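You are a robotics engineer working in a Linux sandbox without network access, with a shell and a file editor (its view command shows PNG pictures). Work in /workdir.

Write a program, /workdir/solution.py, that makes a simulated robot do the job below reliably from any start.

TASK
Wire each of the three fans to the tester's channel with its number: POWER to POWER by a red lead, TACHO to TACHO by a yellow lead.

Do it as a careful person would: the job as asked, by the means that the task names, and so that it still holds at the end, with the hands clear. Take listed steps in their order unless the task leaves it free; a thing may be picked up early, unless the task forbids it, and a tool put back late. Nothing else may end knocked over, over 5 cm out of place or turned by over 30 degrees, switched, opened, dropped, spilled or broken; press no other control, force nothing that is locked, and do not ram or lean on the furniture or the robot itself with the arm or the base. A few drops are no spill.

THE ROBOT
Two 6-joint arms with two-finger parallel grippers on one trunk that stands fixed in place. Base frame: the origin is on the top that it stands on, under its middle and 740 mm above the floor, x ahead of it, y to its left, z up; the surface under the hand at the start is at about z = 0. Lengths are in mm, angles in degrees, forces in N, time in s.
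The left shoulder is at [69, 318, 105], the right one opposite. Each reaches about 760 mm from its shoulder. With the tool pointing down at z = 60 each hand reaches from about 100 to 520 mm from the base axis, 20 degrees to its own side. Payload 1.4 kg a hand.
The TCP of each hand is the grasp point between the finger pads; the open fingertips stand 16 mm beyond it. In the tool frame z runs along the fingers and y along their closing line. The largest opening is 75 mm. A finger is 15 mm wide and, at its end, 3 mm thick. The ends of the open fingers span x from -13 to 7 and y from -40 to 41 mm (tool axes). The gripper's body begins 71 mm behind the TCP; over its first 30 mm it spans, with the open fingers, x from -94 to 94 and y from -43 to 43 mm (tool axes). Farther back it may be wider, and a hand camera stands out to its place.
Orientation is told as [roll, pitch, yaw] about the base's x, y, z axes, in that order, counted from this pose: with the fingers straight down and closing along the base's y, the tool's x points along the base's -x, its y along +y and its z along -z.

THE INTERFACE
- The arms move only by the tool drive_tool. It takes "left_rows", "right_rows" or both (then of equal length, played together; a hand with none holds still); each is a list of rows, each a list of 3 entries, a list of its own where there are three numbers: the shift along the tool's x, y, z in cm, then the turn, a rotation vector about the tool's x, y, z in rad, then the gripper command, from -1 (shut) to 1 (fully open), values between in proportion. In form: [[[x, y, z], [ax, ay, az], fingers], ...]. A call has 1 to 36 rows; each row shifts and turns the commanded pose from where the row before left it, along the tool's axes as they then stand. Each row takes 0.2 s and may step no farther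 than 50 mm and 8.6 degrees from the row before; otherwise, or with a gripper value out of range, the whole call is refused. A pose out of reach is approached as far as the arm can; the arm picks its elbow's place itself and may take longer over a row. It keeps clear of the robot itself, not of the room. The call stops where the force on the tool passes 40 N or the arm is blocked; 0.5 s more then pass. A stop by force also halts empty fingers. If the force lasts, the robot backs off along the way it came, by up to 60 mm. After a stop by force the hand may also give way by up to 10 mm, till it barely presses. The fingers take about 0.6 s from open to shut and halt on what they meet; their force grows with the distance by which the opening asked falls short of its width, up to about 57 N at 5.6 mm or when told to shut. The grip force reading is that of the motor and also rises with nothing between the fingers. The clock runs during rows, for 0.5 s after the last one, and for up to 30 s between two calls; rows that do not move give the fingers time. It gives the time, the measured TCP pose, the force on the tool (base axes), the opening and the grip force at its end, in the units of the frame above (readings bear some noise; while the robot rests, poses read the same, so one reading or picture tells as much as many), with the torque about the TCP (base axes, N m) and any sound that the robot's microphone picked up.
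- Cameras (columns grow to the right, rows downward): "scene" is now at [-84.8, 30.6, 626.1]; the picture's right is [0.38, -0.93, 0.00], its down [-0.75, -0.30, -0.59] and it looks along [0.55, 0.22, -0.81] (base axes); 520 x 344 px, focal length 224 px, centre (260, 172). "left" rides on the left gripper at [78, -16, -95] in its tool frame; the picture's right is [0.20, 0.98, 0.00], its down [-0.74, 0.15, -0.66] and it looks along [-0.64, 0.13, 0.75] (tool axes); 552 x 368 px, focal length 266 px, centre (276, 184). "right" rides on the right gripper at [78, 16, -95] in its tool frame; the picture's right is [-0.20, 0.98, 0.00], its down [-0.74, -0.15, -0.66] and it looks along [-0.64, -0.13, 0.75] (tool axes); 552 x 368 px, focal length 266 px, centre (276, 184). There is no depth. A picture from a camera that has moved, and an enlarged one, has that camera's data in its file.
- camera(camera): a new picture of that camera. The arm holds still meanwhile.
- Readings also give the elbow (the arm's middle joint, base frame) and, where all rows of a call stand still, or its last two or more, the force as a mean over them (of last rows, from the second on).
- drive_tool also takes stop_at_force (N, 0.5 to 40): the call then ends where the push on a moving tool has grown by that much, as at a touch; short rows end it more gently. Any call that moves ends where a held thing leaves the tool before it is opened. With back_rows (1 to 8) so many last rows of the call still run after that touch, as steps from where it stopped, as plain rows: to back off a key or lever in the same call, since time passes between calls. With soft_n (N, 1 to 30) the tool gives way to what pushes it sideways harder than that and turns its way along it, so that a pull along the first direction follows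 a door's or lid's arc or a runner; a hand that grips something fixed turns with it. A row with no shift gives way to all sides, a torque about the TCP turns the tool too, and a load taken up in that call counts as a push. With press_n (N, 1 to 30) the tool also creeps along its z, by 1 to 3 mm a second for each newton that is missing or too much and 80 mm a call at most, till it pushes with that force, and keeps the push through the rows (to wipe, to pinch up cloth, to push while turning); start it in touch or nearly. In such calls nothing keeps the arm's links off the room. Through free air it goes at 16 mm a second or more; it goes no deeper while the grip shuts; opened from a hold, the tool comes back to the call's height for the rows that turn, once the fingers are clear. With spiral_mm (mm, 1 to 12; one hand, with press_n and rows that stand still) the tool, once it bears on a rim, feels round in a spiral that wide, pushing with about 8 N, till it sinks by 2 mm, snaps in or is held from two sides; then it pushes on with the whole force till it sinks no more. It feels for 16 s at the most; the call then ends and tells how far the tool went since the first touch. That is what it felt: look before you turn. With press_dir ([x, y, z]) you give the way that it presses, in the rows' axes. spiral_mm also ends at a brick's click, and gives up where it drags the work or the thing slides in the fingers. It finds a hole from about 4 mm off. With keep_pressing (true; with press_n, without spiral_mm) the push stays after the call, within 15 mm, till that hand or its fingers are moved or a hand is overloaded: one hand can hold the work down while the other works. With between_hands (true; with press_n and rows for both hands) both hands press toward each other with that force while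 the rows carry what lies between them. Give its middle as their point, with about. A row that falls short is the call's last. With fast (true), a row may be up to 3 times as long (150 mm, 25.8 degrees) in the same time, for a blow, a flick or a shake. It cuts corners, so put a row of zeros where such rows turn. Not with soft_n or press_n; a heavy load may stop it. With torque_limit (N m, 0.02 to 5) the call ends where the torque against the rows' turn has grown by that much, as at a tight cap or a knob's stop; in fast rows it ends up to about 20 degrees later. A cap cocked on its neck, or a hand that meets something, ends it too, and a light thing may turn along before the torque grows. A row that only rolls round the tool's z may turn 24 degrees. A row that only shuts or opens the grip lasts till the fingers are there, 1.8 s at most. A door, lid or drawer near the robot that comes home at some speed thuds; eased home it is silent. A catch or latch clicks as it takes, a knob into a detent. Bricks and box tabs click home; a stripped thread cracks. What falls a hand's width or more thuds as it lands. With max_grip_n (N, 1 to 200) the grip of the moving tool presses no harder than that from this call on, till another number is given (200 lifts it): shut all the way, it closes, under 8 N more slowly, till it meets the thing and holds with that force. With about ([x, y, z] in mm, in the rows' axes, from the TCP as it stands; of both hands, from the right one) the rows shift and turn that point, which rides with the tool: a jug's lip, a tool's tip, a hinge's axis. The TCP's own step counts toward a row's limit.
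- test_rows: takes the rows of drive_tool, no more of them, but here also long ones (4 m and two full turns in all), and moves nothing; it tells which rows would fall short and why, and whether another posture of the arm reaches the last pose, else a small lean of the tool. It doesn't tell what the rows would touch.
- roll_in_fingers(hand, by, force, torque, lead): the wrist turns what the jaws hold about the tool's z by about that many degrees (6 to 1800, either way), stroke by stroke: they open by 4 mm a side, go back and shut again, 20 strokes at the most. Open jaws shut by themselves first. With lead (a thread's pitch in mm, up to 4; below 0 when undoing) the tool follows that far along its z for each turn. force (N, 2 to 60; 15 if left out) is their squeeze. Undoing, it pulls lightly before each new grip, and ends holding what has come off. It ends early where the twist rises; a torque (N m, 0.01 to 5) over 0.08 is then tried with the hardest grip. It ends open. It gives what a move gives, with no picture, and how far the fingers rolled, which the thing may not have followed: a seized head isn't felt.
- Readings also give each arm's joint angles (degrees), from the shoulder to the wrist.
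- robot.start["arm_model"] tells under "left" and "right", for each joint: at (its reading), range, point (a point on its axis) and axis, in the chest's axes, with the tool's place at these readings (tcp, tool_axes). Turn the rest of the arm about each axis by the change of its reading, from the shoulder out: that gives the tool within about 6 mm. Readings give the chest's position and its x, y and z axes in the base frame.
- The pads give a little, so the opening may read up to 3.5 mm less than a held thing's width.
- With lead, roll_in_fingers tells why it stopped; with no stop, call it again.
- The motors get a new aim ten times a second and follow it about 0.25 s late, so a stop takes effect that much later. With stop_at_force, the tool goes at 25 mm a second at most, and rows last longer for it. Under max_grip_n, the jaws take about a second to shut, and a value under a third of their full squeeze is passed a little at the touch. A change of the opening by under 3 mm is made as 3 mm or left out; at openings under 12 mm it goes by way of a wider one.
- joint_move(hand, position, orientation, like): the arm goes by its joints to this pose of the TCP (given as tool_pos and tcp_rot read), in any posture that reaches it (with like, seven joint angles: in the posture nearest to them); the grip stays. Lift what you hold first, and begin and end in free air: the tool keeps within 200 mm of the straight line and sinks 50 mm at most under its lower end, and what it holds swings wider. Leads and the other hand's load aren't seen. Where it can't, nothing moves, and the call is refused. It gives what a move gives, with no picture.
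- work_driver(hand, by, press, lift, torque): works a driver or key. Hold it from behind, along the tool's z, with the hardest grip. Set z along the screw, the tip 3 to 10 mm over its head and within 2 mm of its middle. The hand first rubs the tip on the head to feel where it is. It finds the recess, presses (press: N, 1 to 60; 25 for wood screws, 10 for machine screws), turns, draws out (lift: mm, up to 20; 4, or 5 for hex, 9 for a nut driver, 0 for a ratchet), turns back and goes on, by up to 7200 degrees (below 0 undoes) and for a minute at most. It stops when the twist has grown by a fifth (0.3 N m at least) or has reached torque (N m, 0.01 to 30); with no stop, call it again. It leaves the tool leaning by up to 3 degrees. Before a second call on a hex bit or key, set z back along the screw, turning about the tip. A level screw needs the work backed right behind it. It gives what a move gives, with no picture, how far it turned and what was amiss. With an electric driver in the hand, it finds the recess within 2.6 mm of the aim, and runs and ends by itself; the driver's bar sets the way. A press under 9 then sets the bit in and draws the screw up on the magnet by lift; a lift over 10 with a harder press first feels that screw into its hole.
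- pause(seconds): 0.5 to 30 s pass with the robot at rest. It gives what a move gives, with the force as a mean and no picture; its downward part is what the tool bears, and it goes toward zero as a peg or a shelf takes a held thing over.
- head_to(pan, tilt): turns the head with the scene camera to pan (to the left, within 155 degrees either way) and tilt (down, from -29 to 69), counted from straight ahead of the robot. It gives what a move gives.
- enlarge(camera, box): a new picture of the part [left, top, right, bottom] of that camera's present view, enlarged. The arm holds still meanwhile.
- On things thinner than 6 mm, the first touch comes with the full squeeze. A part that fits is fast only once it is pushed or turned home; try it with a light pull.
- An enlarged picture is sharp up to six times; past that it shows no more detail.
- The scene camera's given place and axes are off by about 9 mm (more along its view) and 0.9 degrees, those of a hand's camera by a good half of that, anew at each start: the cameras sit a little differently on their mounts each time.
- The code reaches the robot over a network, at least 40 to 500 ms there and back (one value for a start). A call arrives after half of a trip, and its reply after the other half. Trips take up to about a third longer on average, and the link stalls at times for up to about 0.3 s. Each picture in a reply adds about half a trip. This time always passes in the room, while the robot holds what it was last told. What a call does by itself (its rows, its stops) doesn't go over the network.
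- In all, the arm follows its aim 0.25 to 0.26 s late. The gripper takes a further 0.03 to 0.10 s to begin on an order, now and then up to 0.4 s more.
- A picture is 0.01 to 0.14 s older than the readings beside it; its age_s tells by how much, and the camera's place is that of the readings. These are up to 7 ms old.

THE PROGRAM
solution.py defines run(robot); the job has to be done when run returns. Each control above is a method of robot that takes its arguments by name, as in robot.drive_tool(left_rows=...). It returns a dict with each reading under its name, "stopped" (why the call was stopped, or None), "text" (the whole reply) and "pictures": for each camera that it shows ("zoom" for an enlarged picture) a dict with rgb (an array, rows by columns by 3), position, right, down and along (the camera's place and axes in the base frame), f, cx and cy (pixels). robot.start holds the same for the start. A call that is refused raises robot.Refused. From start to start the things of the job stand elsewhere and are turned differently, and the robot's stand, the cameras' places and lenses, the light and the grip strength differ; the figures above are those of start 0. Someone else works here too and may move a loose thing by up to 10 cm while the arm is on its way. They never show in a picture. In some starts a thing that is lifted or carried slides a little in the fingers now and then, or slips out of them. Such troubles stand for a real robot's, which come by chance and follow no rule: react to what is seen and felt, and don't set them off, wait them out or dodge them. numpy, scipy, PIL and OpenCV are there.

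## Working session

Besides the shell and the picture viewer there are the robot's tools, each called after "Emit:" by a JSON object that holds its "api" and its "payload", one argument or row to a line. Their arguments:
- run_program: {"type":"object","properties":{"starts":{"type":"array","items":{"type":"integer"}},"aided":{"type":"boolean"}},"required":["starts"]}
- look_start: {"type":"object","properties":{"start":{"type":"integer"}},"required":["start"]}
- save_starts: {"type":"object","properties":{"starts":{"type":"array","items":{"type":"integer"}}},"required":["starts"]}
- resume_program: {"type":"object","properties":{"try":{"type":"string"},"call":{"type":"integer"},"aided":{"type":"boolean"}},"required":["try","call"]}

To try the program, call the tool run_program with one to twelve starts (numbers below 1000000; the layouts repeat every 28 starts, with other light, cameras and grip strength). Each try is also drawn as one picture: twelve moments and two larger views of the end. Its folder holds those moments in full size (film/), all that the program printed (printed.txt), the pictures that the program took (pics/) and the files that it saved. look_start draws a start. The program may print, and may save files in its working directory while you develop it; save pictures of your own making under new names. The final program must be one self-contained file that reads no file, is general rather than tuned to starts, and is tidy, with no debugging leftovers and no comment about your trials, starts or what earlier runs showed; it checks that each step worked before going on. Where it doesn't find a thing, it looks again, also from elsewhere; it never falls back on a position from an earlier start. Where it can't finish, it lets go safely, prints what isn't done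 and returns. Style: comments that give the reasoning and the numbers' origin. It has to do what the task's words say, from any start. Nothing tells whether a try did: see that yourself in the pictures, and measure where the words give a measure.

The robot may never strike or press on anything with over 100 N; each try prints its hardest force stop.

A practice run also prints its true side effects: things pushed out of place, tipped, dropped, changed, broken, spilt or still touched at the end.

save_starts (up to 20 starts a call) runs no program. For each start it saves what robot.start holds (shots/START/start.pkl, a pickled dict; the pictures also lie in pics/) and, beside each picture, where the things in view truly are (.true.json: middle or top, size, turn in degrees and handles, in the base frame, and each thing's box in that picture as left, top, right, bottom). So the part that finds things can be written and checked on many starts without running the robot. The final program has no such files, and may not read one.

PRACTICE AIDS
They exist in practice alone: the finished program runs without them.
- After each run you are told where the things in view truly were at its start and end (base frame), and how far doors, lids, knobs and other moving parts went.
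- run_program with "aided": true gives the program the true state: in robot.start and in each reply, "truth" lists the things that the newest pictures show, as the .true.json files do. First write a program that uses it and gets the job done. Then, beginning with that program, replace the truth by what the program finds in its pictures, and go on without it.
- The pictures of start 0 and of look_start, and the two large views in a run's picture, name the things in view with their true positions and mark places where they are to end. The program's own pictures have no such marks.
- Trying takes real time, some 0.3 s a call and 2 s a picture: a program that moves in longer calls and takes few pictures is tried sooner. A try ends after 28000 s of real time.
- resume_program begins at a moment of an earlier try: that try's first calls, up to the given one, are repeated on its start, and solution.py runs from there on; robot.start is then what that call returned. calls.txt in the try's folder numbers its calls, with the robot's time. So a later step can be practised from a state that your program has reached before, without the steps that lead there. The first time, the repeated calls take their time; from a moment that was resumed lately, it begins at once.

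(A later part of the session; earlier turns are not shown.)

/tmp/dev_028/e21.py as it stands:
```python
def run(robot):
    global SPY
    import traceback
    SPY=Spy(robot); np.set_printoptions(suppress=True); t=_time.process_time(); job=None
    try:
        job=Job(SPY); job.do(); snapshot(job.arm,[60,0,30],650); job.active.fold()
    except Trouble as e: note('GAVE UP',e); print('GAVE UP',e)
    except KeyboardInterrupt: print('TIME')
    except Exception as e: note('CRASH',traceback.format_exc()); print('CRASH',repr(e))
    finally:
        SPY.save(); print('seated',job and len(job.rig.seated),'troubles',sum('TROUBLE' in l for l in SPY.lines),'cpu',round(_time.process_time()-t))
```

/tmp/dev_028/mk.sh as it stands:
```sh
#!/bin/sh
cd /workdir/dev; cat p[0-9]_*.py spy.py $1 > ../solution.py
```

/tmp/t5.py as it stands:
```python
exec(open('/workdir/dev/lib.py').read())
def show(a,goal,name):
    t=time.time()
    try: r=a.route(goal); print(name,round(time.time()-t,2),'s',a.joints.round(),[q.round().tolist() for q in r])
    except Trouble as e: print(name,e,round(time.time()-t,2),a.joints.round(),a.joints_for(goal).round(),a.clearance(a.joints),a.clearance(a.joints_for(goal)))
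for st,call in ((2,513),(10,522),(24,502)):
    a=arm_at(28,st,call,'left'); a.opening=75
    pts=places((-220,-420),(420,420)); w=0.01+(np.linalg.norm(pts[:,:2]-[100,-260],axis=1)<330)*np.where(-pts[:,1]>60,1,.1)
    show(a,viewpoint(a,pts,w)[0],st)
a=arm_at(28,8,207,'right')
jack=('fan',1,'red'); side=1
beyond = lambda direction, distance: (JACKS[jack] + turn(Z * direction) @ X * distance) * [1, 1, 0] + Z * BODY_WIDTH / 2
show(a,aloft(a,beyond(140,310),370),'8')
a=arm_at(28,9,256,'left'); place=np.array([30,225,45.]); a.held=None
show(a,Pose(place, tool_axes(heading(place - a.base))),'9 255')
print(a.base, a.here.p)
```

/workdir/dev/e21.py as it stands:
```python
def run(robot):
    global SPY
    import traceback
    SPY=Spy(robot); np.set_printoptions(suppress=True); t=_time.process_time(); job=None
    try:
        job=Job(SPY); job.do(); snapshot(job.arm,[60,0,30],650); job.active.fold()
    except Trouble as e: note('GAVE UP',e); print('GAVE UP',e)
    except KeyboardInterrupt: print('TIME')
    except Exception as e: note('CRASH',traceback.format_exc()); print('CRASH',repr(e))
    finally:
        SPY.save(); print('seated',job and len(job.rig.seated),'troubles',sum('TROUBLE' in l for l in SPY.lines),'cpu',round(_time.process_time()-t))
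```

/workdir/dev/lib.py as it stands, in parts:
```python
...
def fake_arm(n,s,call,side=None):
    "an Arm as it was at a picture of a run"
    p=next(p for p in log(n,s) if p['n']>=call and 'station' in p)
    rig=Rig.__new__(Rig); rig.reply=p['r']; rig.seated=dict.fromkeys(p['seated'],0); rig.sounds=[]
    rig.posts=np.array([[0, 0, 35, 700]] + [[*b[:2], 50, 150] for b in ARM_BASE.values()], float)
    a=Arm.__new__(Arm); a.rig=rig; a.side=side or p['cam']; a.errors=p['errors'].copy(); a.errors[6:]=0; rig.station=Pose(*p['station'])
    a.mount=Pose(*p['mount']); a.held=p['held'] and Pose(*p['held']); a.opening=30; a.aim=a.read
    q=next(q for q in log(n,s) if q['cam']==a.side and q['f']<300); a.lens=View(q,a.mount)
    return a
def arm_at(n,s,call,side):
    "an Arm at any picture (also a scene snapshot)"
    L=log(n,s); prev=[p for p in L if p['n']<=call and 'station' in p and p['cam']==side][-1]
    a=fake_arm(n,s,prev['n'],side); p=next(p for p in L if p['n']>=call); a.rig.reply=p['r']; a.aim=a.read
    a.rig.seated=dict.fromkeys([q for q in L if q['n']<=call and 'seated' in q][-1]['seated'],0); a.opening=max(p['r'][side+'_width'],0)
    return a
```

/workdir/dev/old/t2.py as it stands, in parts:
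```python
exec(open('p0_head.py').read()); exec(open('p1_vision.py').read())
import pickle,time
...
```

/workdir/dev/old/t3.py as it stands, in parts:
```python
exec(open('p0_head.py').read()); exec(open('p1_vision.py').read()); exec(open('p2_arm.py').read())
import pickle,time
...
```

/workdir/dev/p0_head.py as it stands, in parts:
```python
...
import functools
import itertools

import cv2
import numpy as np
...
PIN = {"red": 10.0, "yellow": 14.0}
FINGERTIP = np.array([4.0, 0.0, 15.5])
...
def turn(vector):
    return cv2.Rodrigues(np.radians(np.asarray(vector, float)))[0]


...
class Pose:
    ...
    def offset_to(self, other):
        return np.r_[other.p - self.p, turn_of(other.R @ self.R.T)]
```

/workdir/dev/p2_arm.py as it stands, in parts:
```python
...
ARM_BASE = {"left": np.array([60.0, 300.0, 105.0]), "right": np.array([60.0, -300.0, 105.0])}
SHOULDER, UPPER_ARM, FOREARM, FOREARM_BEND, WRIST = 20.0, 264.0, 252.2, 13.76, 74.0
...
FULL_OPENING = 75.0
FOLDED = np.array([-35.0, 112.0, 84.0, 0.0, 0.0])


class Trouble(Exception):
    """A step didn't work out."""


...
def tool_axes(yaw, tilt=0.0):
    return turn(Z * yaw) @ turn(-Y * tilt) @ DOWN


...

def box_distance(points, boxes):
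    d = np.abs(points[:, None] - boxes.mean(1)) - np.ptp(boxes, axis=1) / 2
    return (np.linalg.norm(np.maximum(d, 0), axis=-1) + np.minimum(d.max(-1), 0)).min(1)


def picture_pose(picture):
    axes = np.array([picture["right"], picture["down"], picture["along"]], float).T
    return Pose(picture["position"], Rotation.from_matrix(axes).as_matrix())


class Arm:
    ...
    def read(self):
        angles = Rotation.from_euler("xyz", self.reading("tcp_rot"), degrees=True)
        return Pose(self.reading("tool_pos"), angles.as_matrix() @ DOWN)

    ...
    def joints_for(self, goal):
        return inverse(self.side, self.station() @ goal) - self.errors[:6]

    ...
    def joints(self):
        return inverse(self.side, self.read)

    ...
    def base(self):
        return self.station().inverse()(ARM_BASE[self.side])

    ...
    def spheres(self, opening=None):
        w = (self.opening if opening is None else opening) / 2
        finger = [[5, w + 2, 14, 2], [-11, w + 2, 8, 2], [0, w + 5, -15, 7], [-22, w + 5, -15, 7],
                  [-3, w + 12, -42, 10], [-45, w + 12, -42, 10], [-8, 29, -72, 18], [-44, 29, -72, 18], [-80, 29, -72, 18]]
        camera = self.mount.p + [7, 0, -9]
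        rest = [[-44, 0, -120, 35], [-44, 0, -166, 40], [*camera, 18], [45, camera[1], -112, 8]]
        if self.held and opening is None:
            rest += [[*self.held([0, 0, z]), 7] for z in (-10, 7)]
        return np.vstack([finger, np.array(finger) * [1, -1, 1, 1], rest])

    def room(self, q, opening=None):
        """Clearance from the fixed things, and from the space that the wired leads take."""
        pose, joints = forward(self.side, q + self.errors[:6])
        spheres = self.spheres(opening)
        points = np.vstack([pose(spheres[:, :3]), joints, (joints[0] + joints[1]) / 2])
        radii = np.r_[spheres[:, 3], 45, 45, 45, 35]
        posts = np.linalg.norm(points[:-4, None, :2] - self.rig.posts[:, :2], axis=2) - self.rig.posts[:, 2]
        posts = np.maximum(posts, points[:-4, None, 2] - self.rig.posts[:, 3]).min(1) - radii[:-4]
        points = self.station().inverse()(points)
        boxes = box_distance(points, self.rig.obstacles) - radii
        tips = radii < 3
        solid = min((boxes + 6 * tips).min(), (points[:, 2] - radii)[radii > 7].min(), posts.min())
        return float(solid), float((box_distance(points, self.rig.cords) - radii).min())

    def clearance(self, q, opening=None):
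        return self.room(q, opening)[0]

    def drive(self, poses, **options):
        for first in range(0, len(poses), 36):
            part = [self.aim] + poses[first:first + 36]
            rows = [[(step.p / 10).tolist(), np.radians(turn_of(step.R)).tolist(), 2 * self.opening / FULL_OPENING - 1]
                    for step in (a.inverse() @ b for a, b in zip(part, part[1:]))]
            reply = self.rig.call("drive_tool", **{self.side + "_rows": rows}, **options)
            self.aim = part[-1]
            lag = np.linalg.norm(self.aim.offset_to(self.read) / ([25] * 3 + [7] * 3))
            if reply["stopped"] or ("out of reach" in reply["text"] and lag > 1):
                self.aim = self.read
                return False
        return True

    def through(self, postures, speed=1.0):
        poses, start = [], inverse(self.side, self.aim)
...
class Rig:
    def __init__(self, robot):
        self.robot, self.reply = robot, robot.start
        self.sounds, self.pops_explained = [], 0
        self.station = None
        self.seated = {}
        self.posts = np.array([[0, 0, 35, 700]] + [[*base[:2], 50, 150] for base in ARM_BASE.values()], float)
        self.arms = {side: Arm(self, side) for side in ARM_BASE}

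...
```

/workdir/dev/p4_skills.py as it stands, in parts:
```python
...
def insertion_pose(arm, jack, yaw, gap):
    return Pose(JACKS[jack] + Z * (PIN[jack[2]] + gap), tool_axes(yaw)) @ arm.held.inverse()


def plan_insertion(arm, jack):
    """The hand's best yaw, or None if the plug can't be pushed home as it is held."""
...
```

Emit:
{"api": "run_program", "payload": {
  "starts": [0],
  "aided": true
}}

```text
start 0: the program ran to its end; ended at 18 s after 6 calls; force stops 0; side effects: none; picture: runs/033_start0/film.png
truly, at the start (base frame, mm): red test lead middle [261.0, 489.0, 3.0]; red plug middle [183.0, 420.0, 7.0], turned -115.0 degrees; red plug middle [223.0, 393.0, 7.0], turned -114.0 degrees; red test lead middle [355.0, -164.0, 3.0]; red plug middle [345.0, -62.0, 7.0], turned -94.0 degrees; red plug middle [393.0, -68.0, 7.0], turned -81.0 degrees; red test lead middle [441.0, 520.0, 4.0]; red plug middle [475.0, 422.0, 7.0], turned -154.0 degrees; red plug middle [517.0, 450.0, 7.0], turned -96.0 degrees; yellow test lead middle [178.0, -107.0, 3.0]; yellow plug middle [184.0, -2.0, 7.0], turned -105.0 degrees; yellow plug middle [230.0, -16.0, 7.0], turned -113.0 degrees; yellow test lead middle [424.0, 562.0, 4.0]; yellow plug middle [364.0, 476.0, 7.0], turned -108.0 degrees; yellow plug middle [412.0, 455.0, 7.0], turned -38.0 degrees; yellow test lead middle [468.0, -138.0, 3.0]
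truly, at the end (base frame, mm): red test lead middle [261.0, 489.0, 3.0]; red plug middle [183.0, 420.0, 7.0], turned -115.0 degrees; red plug middle [223.0, 393.0, 7.0], turned -114.0 degrees; red test lead middle [355.0, -164.0, 3.0]; red plug middle [345.0, -62.0, 7.0], turned -94.0 degrees; red plug middle [393.0, -68.0, 7.0], turned -81.0 degrees; red test lead middle [441.0, 520.0, 4.0]; yellow test lead middle [178.0, -107.0, 3.0]; yellow plug middle [184.0, -2.0, 7.0], turned -105.0 degrees; yellow plug middle [230.0, -16.0, 7.0], turned -113.0 degrees; yellow test lead middle [424.0, 562.0, 4.0]; yellow plug middle [364.0, 476.0, 7.0], turned -108.0 degrees; yellow plug middle [412.0, 455.0, 7.0], turned -38.0 degrees; yellow test lead middle [468.0, -138.0, 3.0]; yellow plug middle [477.0, -33.0, 7.0], turned 72.0 degrees; yellow plug middle [523.0, -48.0, 7.0], turned -115.0 degrees
to b 20 rows 4.6 s; aim [300. 330. 150.] read [298.9, 329.5, 149.7] None []
in 14 rows 3.6 s; aim [190. 330. 150.] read [191.7, 330.4, 151.0] None []
out 14 rows 3.5 s; aim [300. 330. 150.] read [298.1, 329.8, 148.9] None []
up 16 rows 2.3 s; aim [298. 330. 409.] read [299.9, 330.0, 300.6] None ['left hand out of reach, approached as far as the arm can: row 8 (row 8: joint 4 at its end (1 is at the shoulder); short by 9.0 mm and 0.0 degrees)']
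up more 13 rows 0.8 s; aim [298. 330. 559.] read [300.1, 329.3, 301.4] None ['left hand out of reach, approached as far as the arm can: row 1 (row 1: joint 4 at its end (1 is at the shoulder); short by 14.0 mm and 0.0 degrees)']
down 13 rows 3.3 s; aim [298. 330. 409.] read [300.7, 329.9, 153.1] None []
```

```bash
cd /workdir/dev; python3 - <<'E'
s=open('p2_arm.py').read()
s=s.replace('''FOLDED = np.array([-35.0, 112.0, 84.0, 0.0, 0.0])
''','''FOLDED = np.array([-35.0, 112.0, 84.0, 0.0, 0.0])
ROBOT_BODY = np.array([[0, 0, 0, 0, 0, 60, 65], [0, 0, 150, -110, 0, 600, 25]]
                      + [[x, y, 0, x, y, 120, 55] for x, y, _ in ARM_BASE.values()]
                      + [[x, y - 72, 35, x, y + 72, 35, 52] for x, y, _ in ARM_BASE.values()])
UPPER_ARM_RADIUS = 52
''')
s=s.replace('''def picture_pose(picture):''','''def capsule_distance(points, capsules):
    offsets, spans = points[:, None] - capsules[:, :3], capsules[:, 3:6] - capsules[:, :3]
    shares = np.clip((offsets * spans).sum(-1) / (spans ** 2).sum(-1), 0, 1)
    return (np.linalg.norm(offsets - shares[..., None] * spans, axis=-1) - capsules[:, 6]).min(1)


def picture_pose(picture):''')
s=s.replace('''        posts = np.linalg.norm(points[:-4, None, :2] - self.rig.posts[:, :2], axis=2) - self.rig.posts[:, 2]
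        posts = np.maximum(posts, points[:-4, None, 2] - self.rig.posts[:, 3]).min(1) - radii[:-4]
''','''        upper_arm = np.r_[ARM_BASE[self.side] + turn(Z * q[0]) @ X * SHOULDER, joints[0], UPPER_ARM_RADIUS]
        body = capsule_distance(points[:-4], np.vstack([ROBOT_BODY, upper_arm])) - radii[:-4]
''').replace("posts.min())","body.min())")
s=s.replace("[-8, 29, -72, 18], [-44, 29, -72, 18], [-80, 29, -72, 18]]","[-8, 34, -72, 18], [-44, 34, -72, 18], [-80, 34, -72, 18]]")
s=s.replace('''        self.posts = np.array([[0, 0, 35, 700]] + [[*base[:2], 50, 150] for base in ARM_BASE.values()], float)
''','')
old=s[s.index("            self.aim = part[-1]\n"):s.index("        return True\n\n    def through")]
s=s.replace(old,'''            short = re.search(r"out of reach.*?row (\\d+)", reply["text"])
            reached = part[int(short[1]) - 1:int(short[1]) + 1] if short else part[-1:]
            self.aim = self.read if reply["stopped"] else min(reached, key=lambda pose: apart(pose, self.read))
            if reply["stopped"] or apart(self.aim, part[-1]) > 25:
                return False
''')
s=s.replace('''def box_distance(points''','''def apart(a, b):
    return np.linalg.norm(a.offset_to(b) * [1, 1, 1, 3.5, 3.5, 3.5])


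def box_distance(points''')
open('p2_arm.py','w').write(s)
s=open('p0_head.py').read()
s=s.replace("import itertools\n","import itertools\nimport re\n")
open('p0_head.py','w').write(s)
s=open('lib.py').read()
s=s.replace("    rig.posts=np.array([[0, 0, 35, 700]] + [[*b[:2], 50, 150] for b in ARM_BASE.values()], float)\n","")
open('lib.py','w').write(s)
E
cat > /tmp/t7.py <<'E'
exec(open('/workdir/dev/lib.py').read())
order=[(r,c,k) for c,k in ((2,'red'),(1,'yellow'),(1,'red'),(2,'yellow'),(3,'red'),(3,'yellow')) for r in ('fan','tester')]
for n,st,side in ((30,12,'left'),(30,4,'left'),(30,7,'right'),(30,19,'right')):
    a=arm_at(n,st,60,side); a.opening=0; print(st,a.base.round(),'folded',[round(a.clearance(np.r_[s,FOLDED],75)) for s in range(-130,131,20)])
    for pitch in (5,15,22,30,37,45):
        a.held=Pose([-4,0,29],turn(Y*pitch)); row=[]
        for i,j in enumerate(order):
            a.rig.seated=dict.fromkeys(order[:i],0); y=plan_insertion(a,j)
            row.append(f"{j[0][0]}{j[1]}{j[2][0]}:"+('----' if y is None else f"{y}/{a.clearance(a.joints_for(insertion_pose(a,j,y,-PIN[j[2]])),14):.0f}"))
        print('  ',pitch,' '.join(f'{r:11}' for r in row))
    a.held=None; a.rig.seated={}
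    at = lambda point, place, tilt: Pose(place - tool_axes(0, tilt) @ point, tool_axes(0, tilt))
    for y in (140,-140): print('   standup',y,[[round(a.clearance(a.joints_for(at(FINGERTIP,np.array([WALL_X+dx,y,41+dz]),t)),14)) for t in (38,30,22,15,-10)] for dx,dz in ((12,0),(-20,50))])
E
python3 /tmp/t7.py
```

```text
12 [-221.  104.  105.] folded [21, 21, 21, 21, 21, 21, 21, 21, 21, 21, 21, 21, 21, 21]
   5 f2r:80/18   t2r:0/18    f1y:90/18   t1y:0/18    f1r:70/14   t1r:0/18    f2y:-80/18  t2y:0/18    f3r:-90/18  t3r:0/18    f3y:----    t3y:0/18   
   15 f2r:0/16    t2r:0/16    f1y:0/16    t1y:-20/16  f1r:-20/16  t1r:-20/16  f2y:0/16    t2y:0/16    f3r:-10/16  t3r:20/16   f3y:0/16    t3y:20/16  
   22 f2r:0/15    t2r:0/15    f1y:0/15    t1y:0/15    f1r:-20/15  t1r:-20/15  f2y:0/15    t2y:0/15    f3r:0/15    t3r:10/15   f3y:20/15   t3y:20/15  
   30 f2r:0/12    t2r:0/12    f1y:-10/12  t1y:10/12   f1r:-10/12  t1r:-20/12  f2y:20/12   t2y:20/12   f3r:0/12    t3r:0/12    f3y:0/12    t3y:0/12   
   37 f2r:0/11    t2r:0/11    f1y:-40/11  t1y:10/11   f1r:0/11    t1r:20/11   f2y:10/11   t2y:0/11    f3r:0/11    t3r:0/11    f3y:0/11    t3y:0/11   
   45 f2r:0/8     t2r:0/8     f1y:-60/8   t1y:10/8    f1r:-30/8   t1r:-20/8   f2y:30/8    t2y:0/8     f3r:30/8    t3r:0/8     f3y:30/8    t3y:0/8    
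   standup 140 [[14, 14, 15, 15, 15], [14, 28, 41, 50, 52]]
   standup -140 [[14, 14, 15, 15, 15], [51, 51, 51, 51, 52]]
4 [-163.   55.  105.] folded [20, 20, 20, 20, 20, 20, 20, 20, 20, 20, 20, 20, 20, 20]
   5 f2r:80/18   t2r:10/18   f1y:90/18   t1y:40/18   f1r:70/14   t1r:30/14   f2y:-80/18  t2y:0/18    f3r:-90/18  t3r:0/18    f3y:-70/14  t3y:0/18   
   15 f2r:0/16    t2r:20/16   f1y:10/16   t1y:30/14   f1r:-20/16  t1r:-20/16  f2y:0/16    t2y:0/16    f3r:-10/16  t3r:20/16   f3y:20/16   t3y:20/16  
   22 f2r:0/15    t2r:20/15   f1y:-60/15  t1y:-40/15  f1r:-20/15  t1r:-20/15  f2y:0/15    t2y:0/15    f3r:0/15    t3r:10/15   f3y:20/15   t3y:20/15  
   30 f2r:0/12    t2r:20/12   f1y:-10/12  t1y:-40/12  f1r:-10/12  t1r:-20/12  f2y:20/12   t2y:20/12   f3r:0/12    t3r:0/12    f3y:0/12    t3y:0/12   
   37 f2r:0/11    t2r:30/11   f1y:-40/11  t1y:-40/11  f1r:0/11    t1r:-30/11  f2y:10/11   t2y:10/11   f3r:0/11    t3r:0/11    f3y:0/11    t3y:0/11   
   45 f2r:0/8     t2r:40/8    f1y:-60/8   t1y:-50/8   f1r:-30/8   t1r:-30/8   f2y:30/8    t2y:30/8    f3r:50/8    t3r:0/8     f3y:30/8    t3y:0/8    
   standup 140 [[8, 12, 15, 15, 15], [-3, 10, 21, 29, 41]]
   standup -140 [[14, 14, 15, 15, 15], [51, 51, 51, 51, 52]]
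7 [-220.    7.  105.] folded [17, 17, 17, 17, 17, 17, 17, 17, 17, 17, 17, 17, 17, 17]
   5 f2r:80/18   t2r:0/18    f1y:90/18   t1y:0/18    f1r:70/14   t1r:0/18    f2y:-80/18  t2y:0/18    f3r:-90/18  t3r:0/18    f3y:-70/14  t3y:0/18   
   15 f2r:0/16    t2r:0/16    f1y:10/16   t1y:-20/16  f1r:-20/16  t1r:-20/16  f2y:0/16    t2y:0/16    f3r:-10/16  t3r:20/16   f3y:20/16   t3y:20/16  
   22 f2r:0/15    t2r:-10/15  f1y:0/15    t1y:-10/15  f1r:-20/15  t1r:-20/15  f2y:0/15    t2y:40/15   f3r:0/15    t3r:10/15   f3y:20/15   t3y:20/15  
   30 f2r:0/12    t2r:-20/12  f1y:0/12    t1y:0/12    f1r:0/12    t1r:0/12    f2y:20/12   t2y:20/12   f3r:10/12   t3r:0/11    f3y:0/12    t3y:0/12   
   37 f2r:0/11    t2r:-20/11  f1y:0/11    t1y:0/11    f1r:0/11    t1r:0/11    f2y:10/11   t2y:20/11   f3r:40/11   t3r:10/11   f3y:0/11    t3y:0/11   
   45 f2r:0/8     t2r:-20/8   f1y:-60/8   t1y:-10/8   f1r:-30/8   t1r:0/8     f2y:30/8    t2y:30/8    f3r:60/8    t3r:10/8    f3y:30/8    t3y:0/8    
   standup 140 [[14, 14, 15, 15, 15], [51, 51, 51, 51, 52]]
   standup -140 [[14, 14, 15, 15, 15], [51, 51, 51, 51, 52]]
19 [-246.  152.  105.] folded [20, 20, 20, 20, 20, 20, 20, 20, 20, 20, 20, 20, 20, 20]
   5 f2r:-80/18  t2r:0/18    f1y:80/18   t1y:0/18    f1r:70/14   t1r:0/18    f2y:-80/18  t2y:0/18    f3r:----    t3r:0/18    f3y:----    t3y:0/18   
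   15 f2r:0/16    t2r:0/16    f1y:10/16   t1y:-20/16  f1r:-20/16  t1r:-20/16  f2y:0/16    t2y:0/16    f3r:0/16    t3r:20/16   f3y:----    t3y:20/16  
   22 f2r:0/15    t2r:0/15    f1y:0/15    t1y:-10/15  f1r:-20/15  t1r:-20/15  f2y:0/15    t2y:0/15    f3r:30/15   t3r:10/15   f3y:0/15    t3y:20/15  
   30 f2r:0/12    t2r:0/12    f1y:0/12    t1y:0/12    f1r:0/12    t1r:0/12    f2y:20/12   t2y:20/12   f3r:10/12   t3r:0/12    f3y:10/12   t3y:0/12   
   37 f2r:0/11    t2r:0/11    f1y:0/11    t1y:0/11    f1r:0/11    t1r:10/11   f2y:10/11   t2y:0/11    f3r:40/11   t3r:0/11    f3y:0/11    t3y:0/11   
   45 f2r:0/8     t2r:0/8     f1y:-60/8   t1y:0/8     f1r:-30/8   t1r:0/8     f2y:30/8    t2y:0/8     f3r:30/8    t3r:0/8     f3y:30/8    t3y:0/8    
   standup 140 [[14, 14, 15, 15, 15], [34, 47, 51, 51, 52]]
   standup -140 [[14, 14, 15, 15, 15], [51, 51, 51, 51, 52]]
```

```bash
cd /workdir/dev; sed -i 's/\[-8, 34, -72, 18\], \[-44, 34, -72, 18\], \[-80, 34, -72, 18\]/[-8, 29, -72, 18], [-44, 29, -72, 18], [-80, 29, -72, 18]/' p2_arm.py; sh mk.sh e21.py; python3 names.py ../solution.py; python3 /tmp/t7.py | grep -E "^[0-9]|  (22|30) "; python3 /tmp/t5.py; sed -n '/def drive/,/def through/p' p2_arm.py; python3 - <<'E'
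import re
t="left hand out of reach, approached as far as the arm can: row 8 (row 8: joint 4 at its end (1 is at the shoulder); short by 9.0 mm"
print(re.search(r"out of reach.*?row (\d+)", t)[1])
E
```

```text
undefined set()
unused ['run']
12 [-221.  104.  105.] folded [21, 21, 21, 21, 21, 21, 21, 21, 21, 21, 21, 21, 21, 21]
   22 f2r:0/15    t2r:0/15    f1y:0/15    t1y:0/15    f1r:-20/15  t1r:-20/15  f2y:0/15    t2y:0/15    f3r:0/15    t3r:10/15   f3y:20/15   t3y:20/15  
   30 f2r:0/12    t2r:0/12    f1y:-10/12  t1y:10/12   f1r:-10/12  t1r:-20/12  f2y:20/12   t2y:20/12   f3r:0/12    t3r:0/12    f3y:0/12    t3y:0/12   
4 [-163.   55.  105.] folded [20, 20, 20, 20, 20, 20, 20, 20, 20, 20, 20, 20, 20, 20]
   22 f2r:0/15    t2r:20/15   f1y:-60/15  t1y:-40/15  f1r:-20/15  t1r:-20/15  f2y:0/15    t2y:0/15    f3r:0/15    t3r:10/15   f3y:20/15   t3y:20/15  
   30 f2r:0/12    t2r:20/12   f1y:-10/12  t1y:-40/12  f1r:-10/12  t1r:-20/12  f2y:20/12   t2y:20/12   f3r:0/12    t3r:0/12    f3y:0/12    t3y:0/12   
7 [-220.    7.  105.] folded [17, 17, 17, 17, 17, 17, 17, 17, 17, 17, 17, 17, 17, 17]
   22 f2r:0/15    t2r:-10/15  f1y:0/15    t1y:-10/15  f1r:-20/15  t1r:-20/15  f2y:0/15    t2y:20/15   f3r:0/15    t3r:10/15   f3y:20/15   t3y:20/15  
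   30 f2r:0/12    t2r:-20/12  f1y:0/12    t1y:0/12    f1r:0/12    t1r:0/12    f2y:20/12   t2y:20/12   f3r:10/12   t3r:0/11    f3y:0/12    t3y:0/12   
19 [-246.  152.  105.] folded [20, 20, 20, 20, 20, 20, 20, 20, 20, 20, 20, 20, 20, 20]
   22 f2r:0/15    t2r:0/15    f1y:0/15    t1y:-10/15  f1r:-20/15  t1r:-20/15  f2y:0/15    t2y:0/15    f3r:30/15   t3r:10/15   f3y:0/15    t3y:20/15  
   30 f2r:0/12    t2r:0/12    f1y:0/12    t1y:0/12    f1r:0/12    t1r:0/12    f2y:20/12   t2y:20/12   f3r:10/12   t3r:0/12    f3y:10/12   t3y:0/12   
2 0.02 s [-106.  -35.  112.   84.    1.    1.] [[-32.0, 21.0, 65.0, 80.0, 21.0, -112.0]]
10 0.01 s [-110.  -35.  112.   84.    1.    1.] [[-47.0, 17.0, 66.0, 78.0, 4.0, -112.0]]
24 0.01 s [-107.  -35.  112.   83.    0.    0.] [[-81.0, 20.0, 81.0, 76.0, -42.0, 100.0]]
8 0.01 s [65.  8. 52. 64.  0.  4.] [[101.0, -29.0, 77.0, 75.0, 0.0, 5.0]]
9 255 0.09 s [-95. -43. 117.  59.   2.   2.] [[-95.0, -9.0, 41.0, 84.0, 2.0, 2.0], [-69.0, 35.0, 76.0, 66.0, 1.0, 2.0]]
[185.00602752 569.05828288 105.        ] [ 35.32389711 444.09326529 219.18096738]
    def drive(self, poses, **options):
        for first in range(0, len(poses), 36):
            part = [self.aim] + poses[first:first + 36]
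            rows = [[(step.p / 10).tolist(), np.radians(turn_of(step.R)).tolist(), 2 * self.opening / FULL_OPENING - 1]
                    for step in (a.inverse() @ b for a, b in zip(part, part[1:]))]
            reply = self.rig.call("drive_tool", **{self.side + "_rows": rows}, **options)
            short = re.search(r"out of reach.*?row (\d+)", reply["text"])
            reached = part[int(short[1]) - 1:int(short[1]) + 1] if short else part[-1:]
            self.aim = self.read if reply["stopped"] else min(reached, key=lambda pose: apart(pose, self.read))
            if reply["stopped"] or apart(self.aim, part[-1]) > 25:
                return False
        return True

    def through(self, postures, speed=1.0):
8
```

```bash
cd /workdir/dev; sh mk.sh e21.py; python3 names.py ../solution.py; wc -l p*.py e21.py spy.py ../solution.py
```

```text
undefined set()
unused ['run']
    76 p0_head.py
   407 p1_vision.py
   319 p2_arm.py
   140 p3_look.py
   400 p4_skills.py
   250 p5_job.py
    11 e21.py
    52 spy.py
  1655 ../solution.py
  3310 total
```

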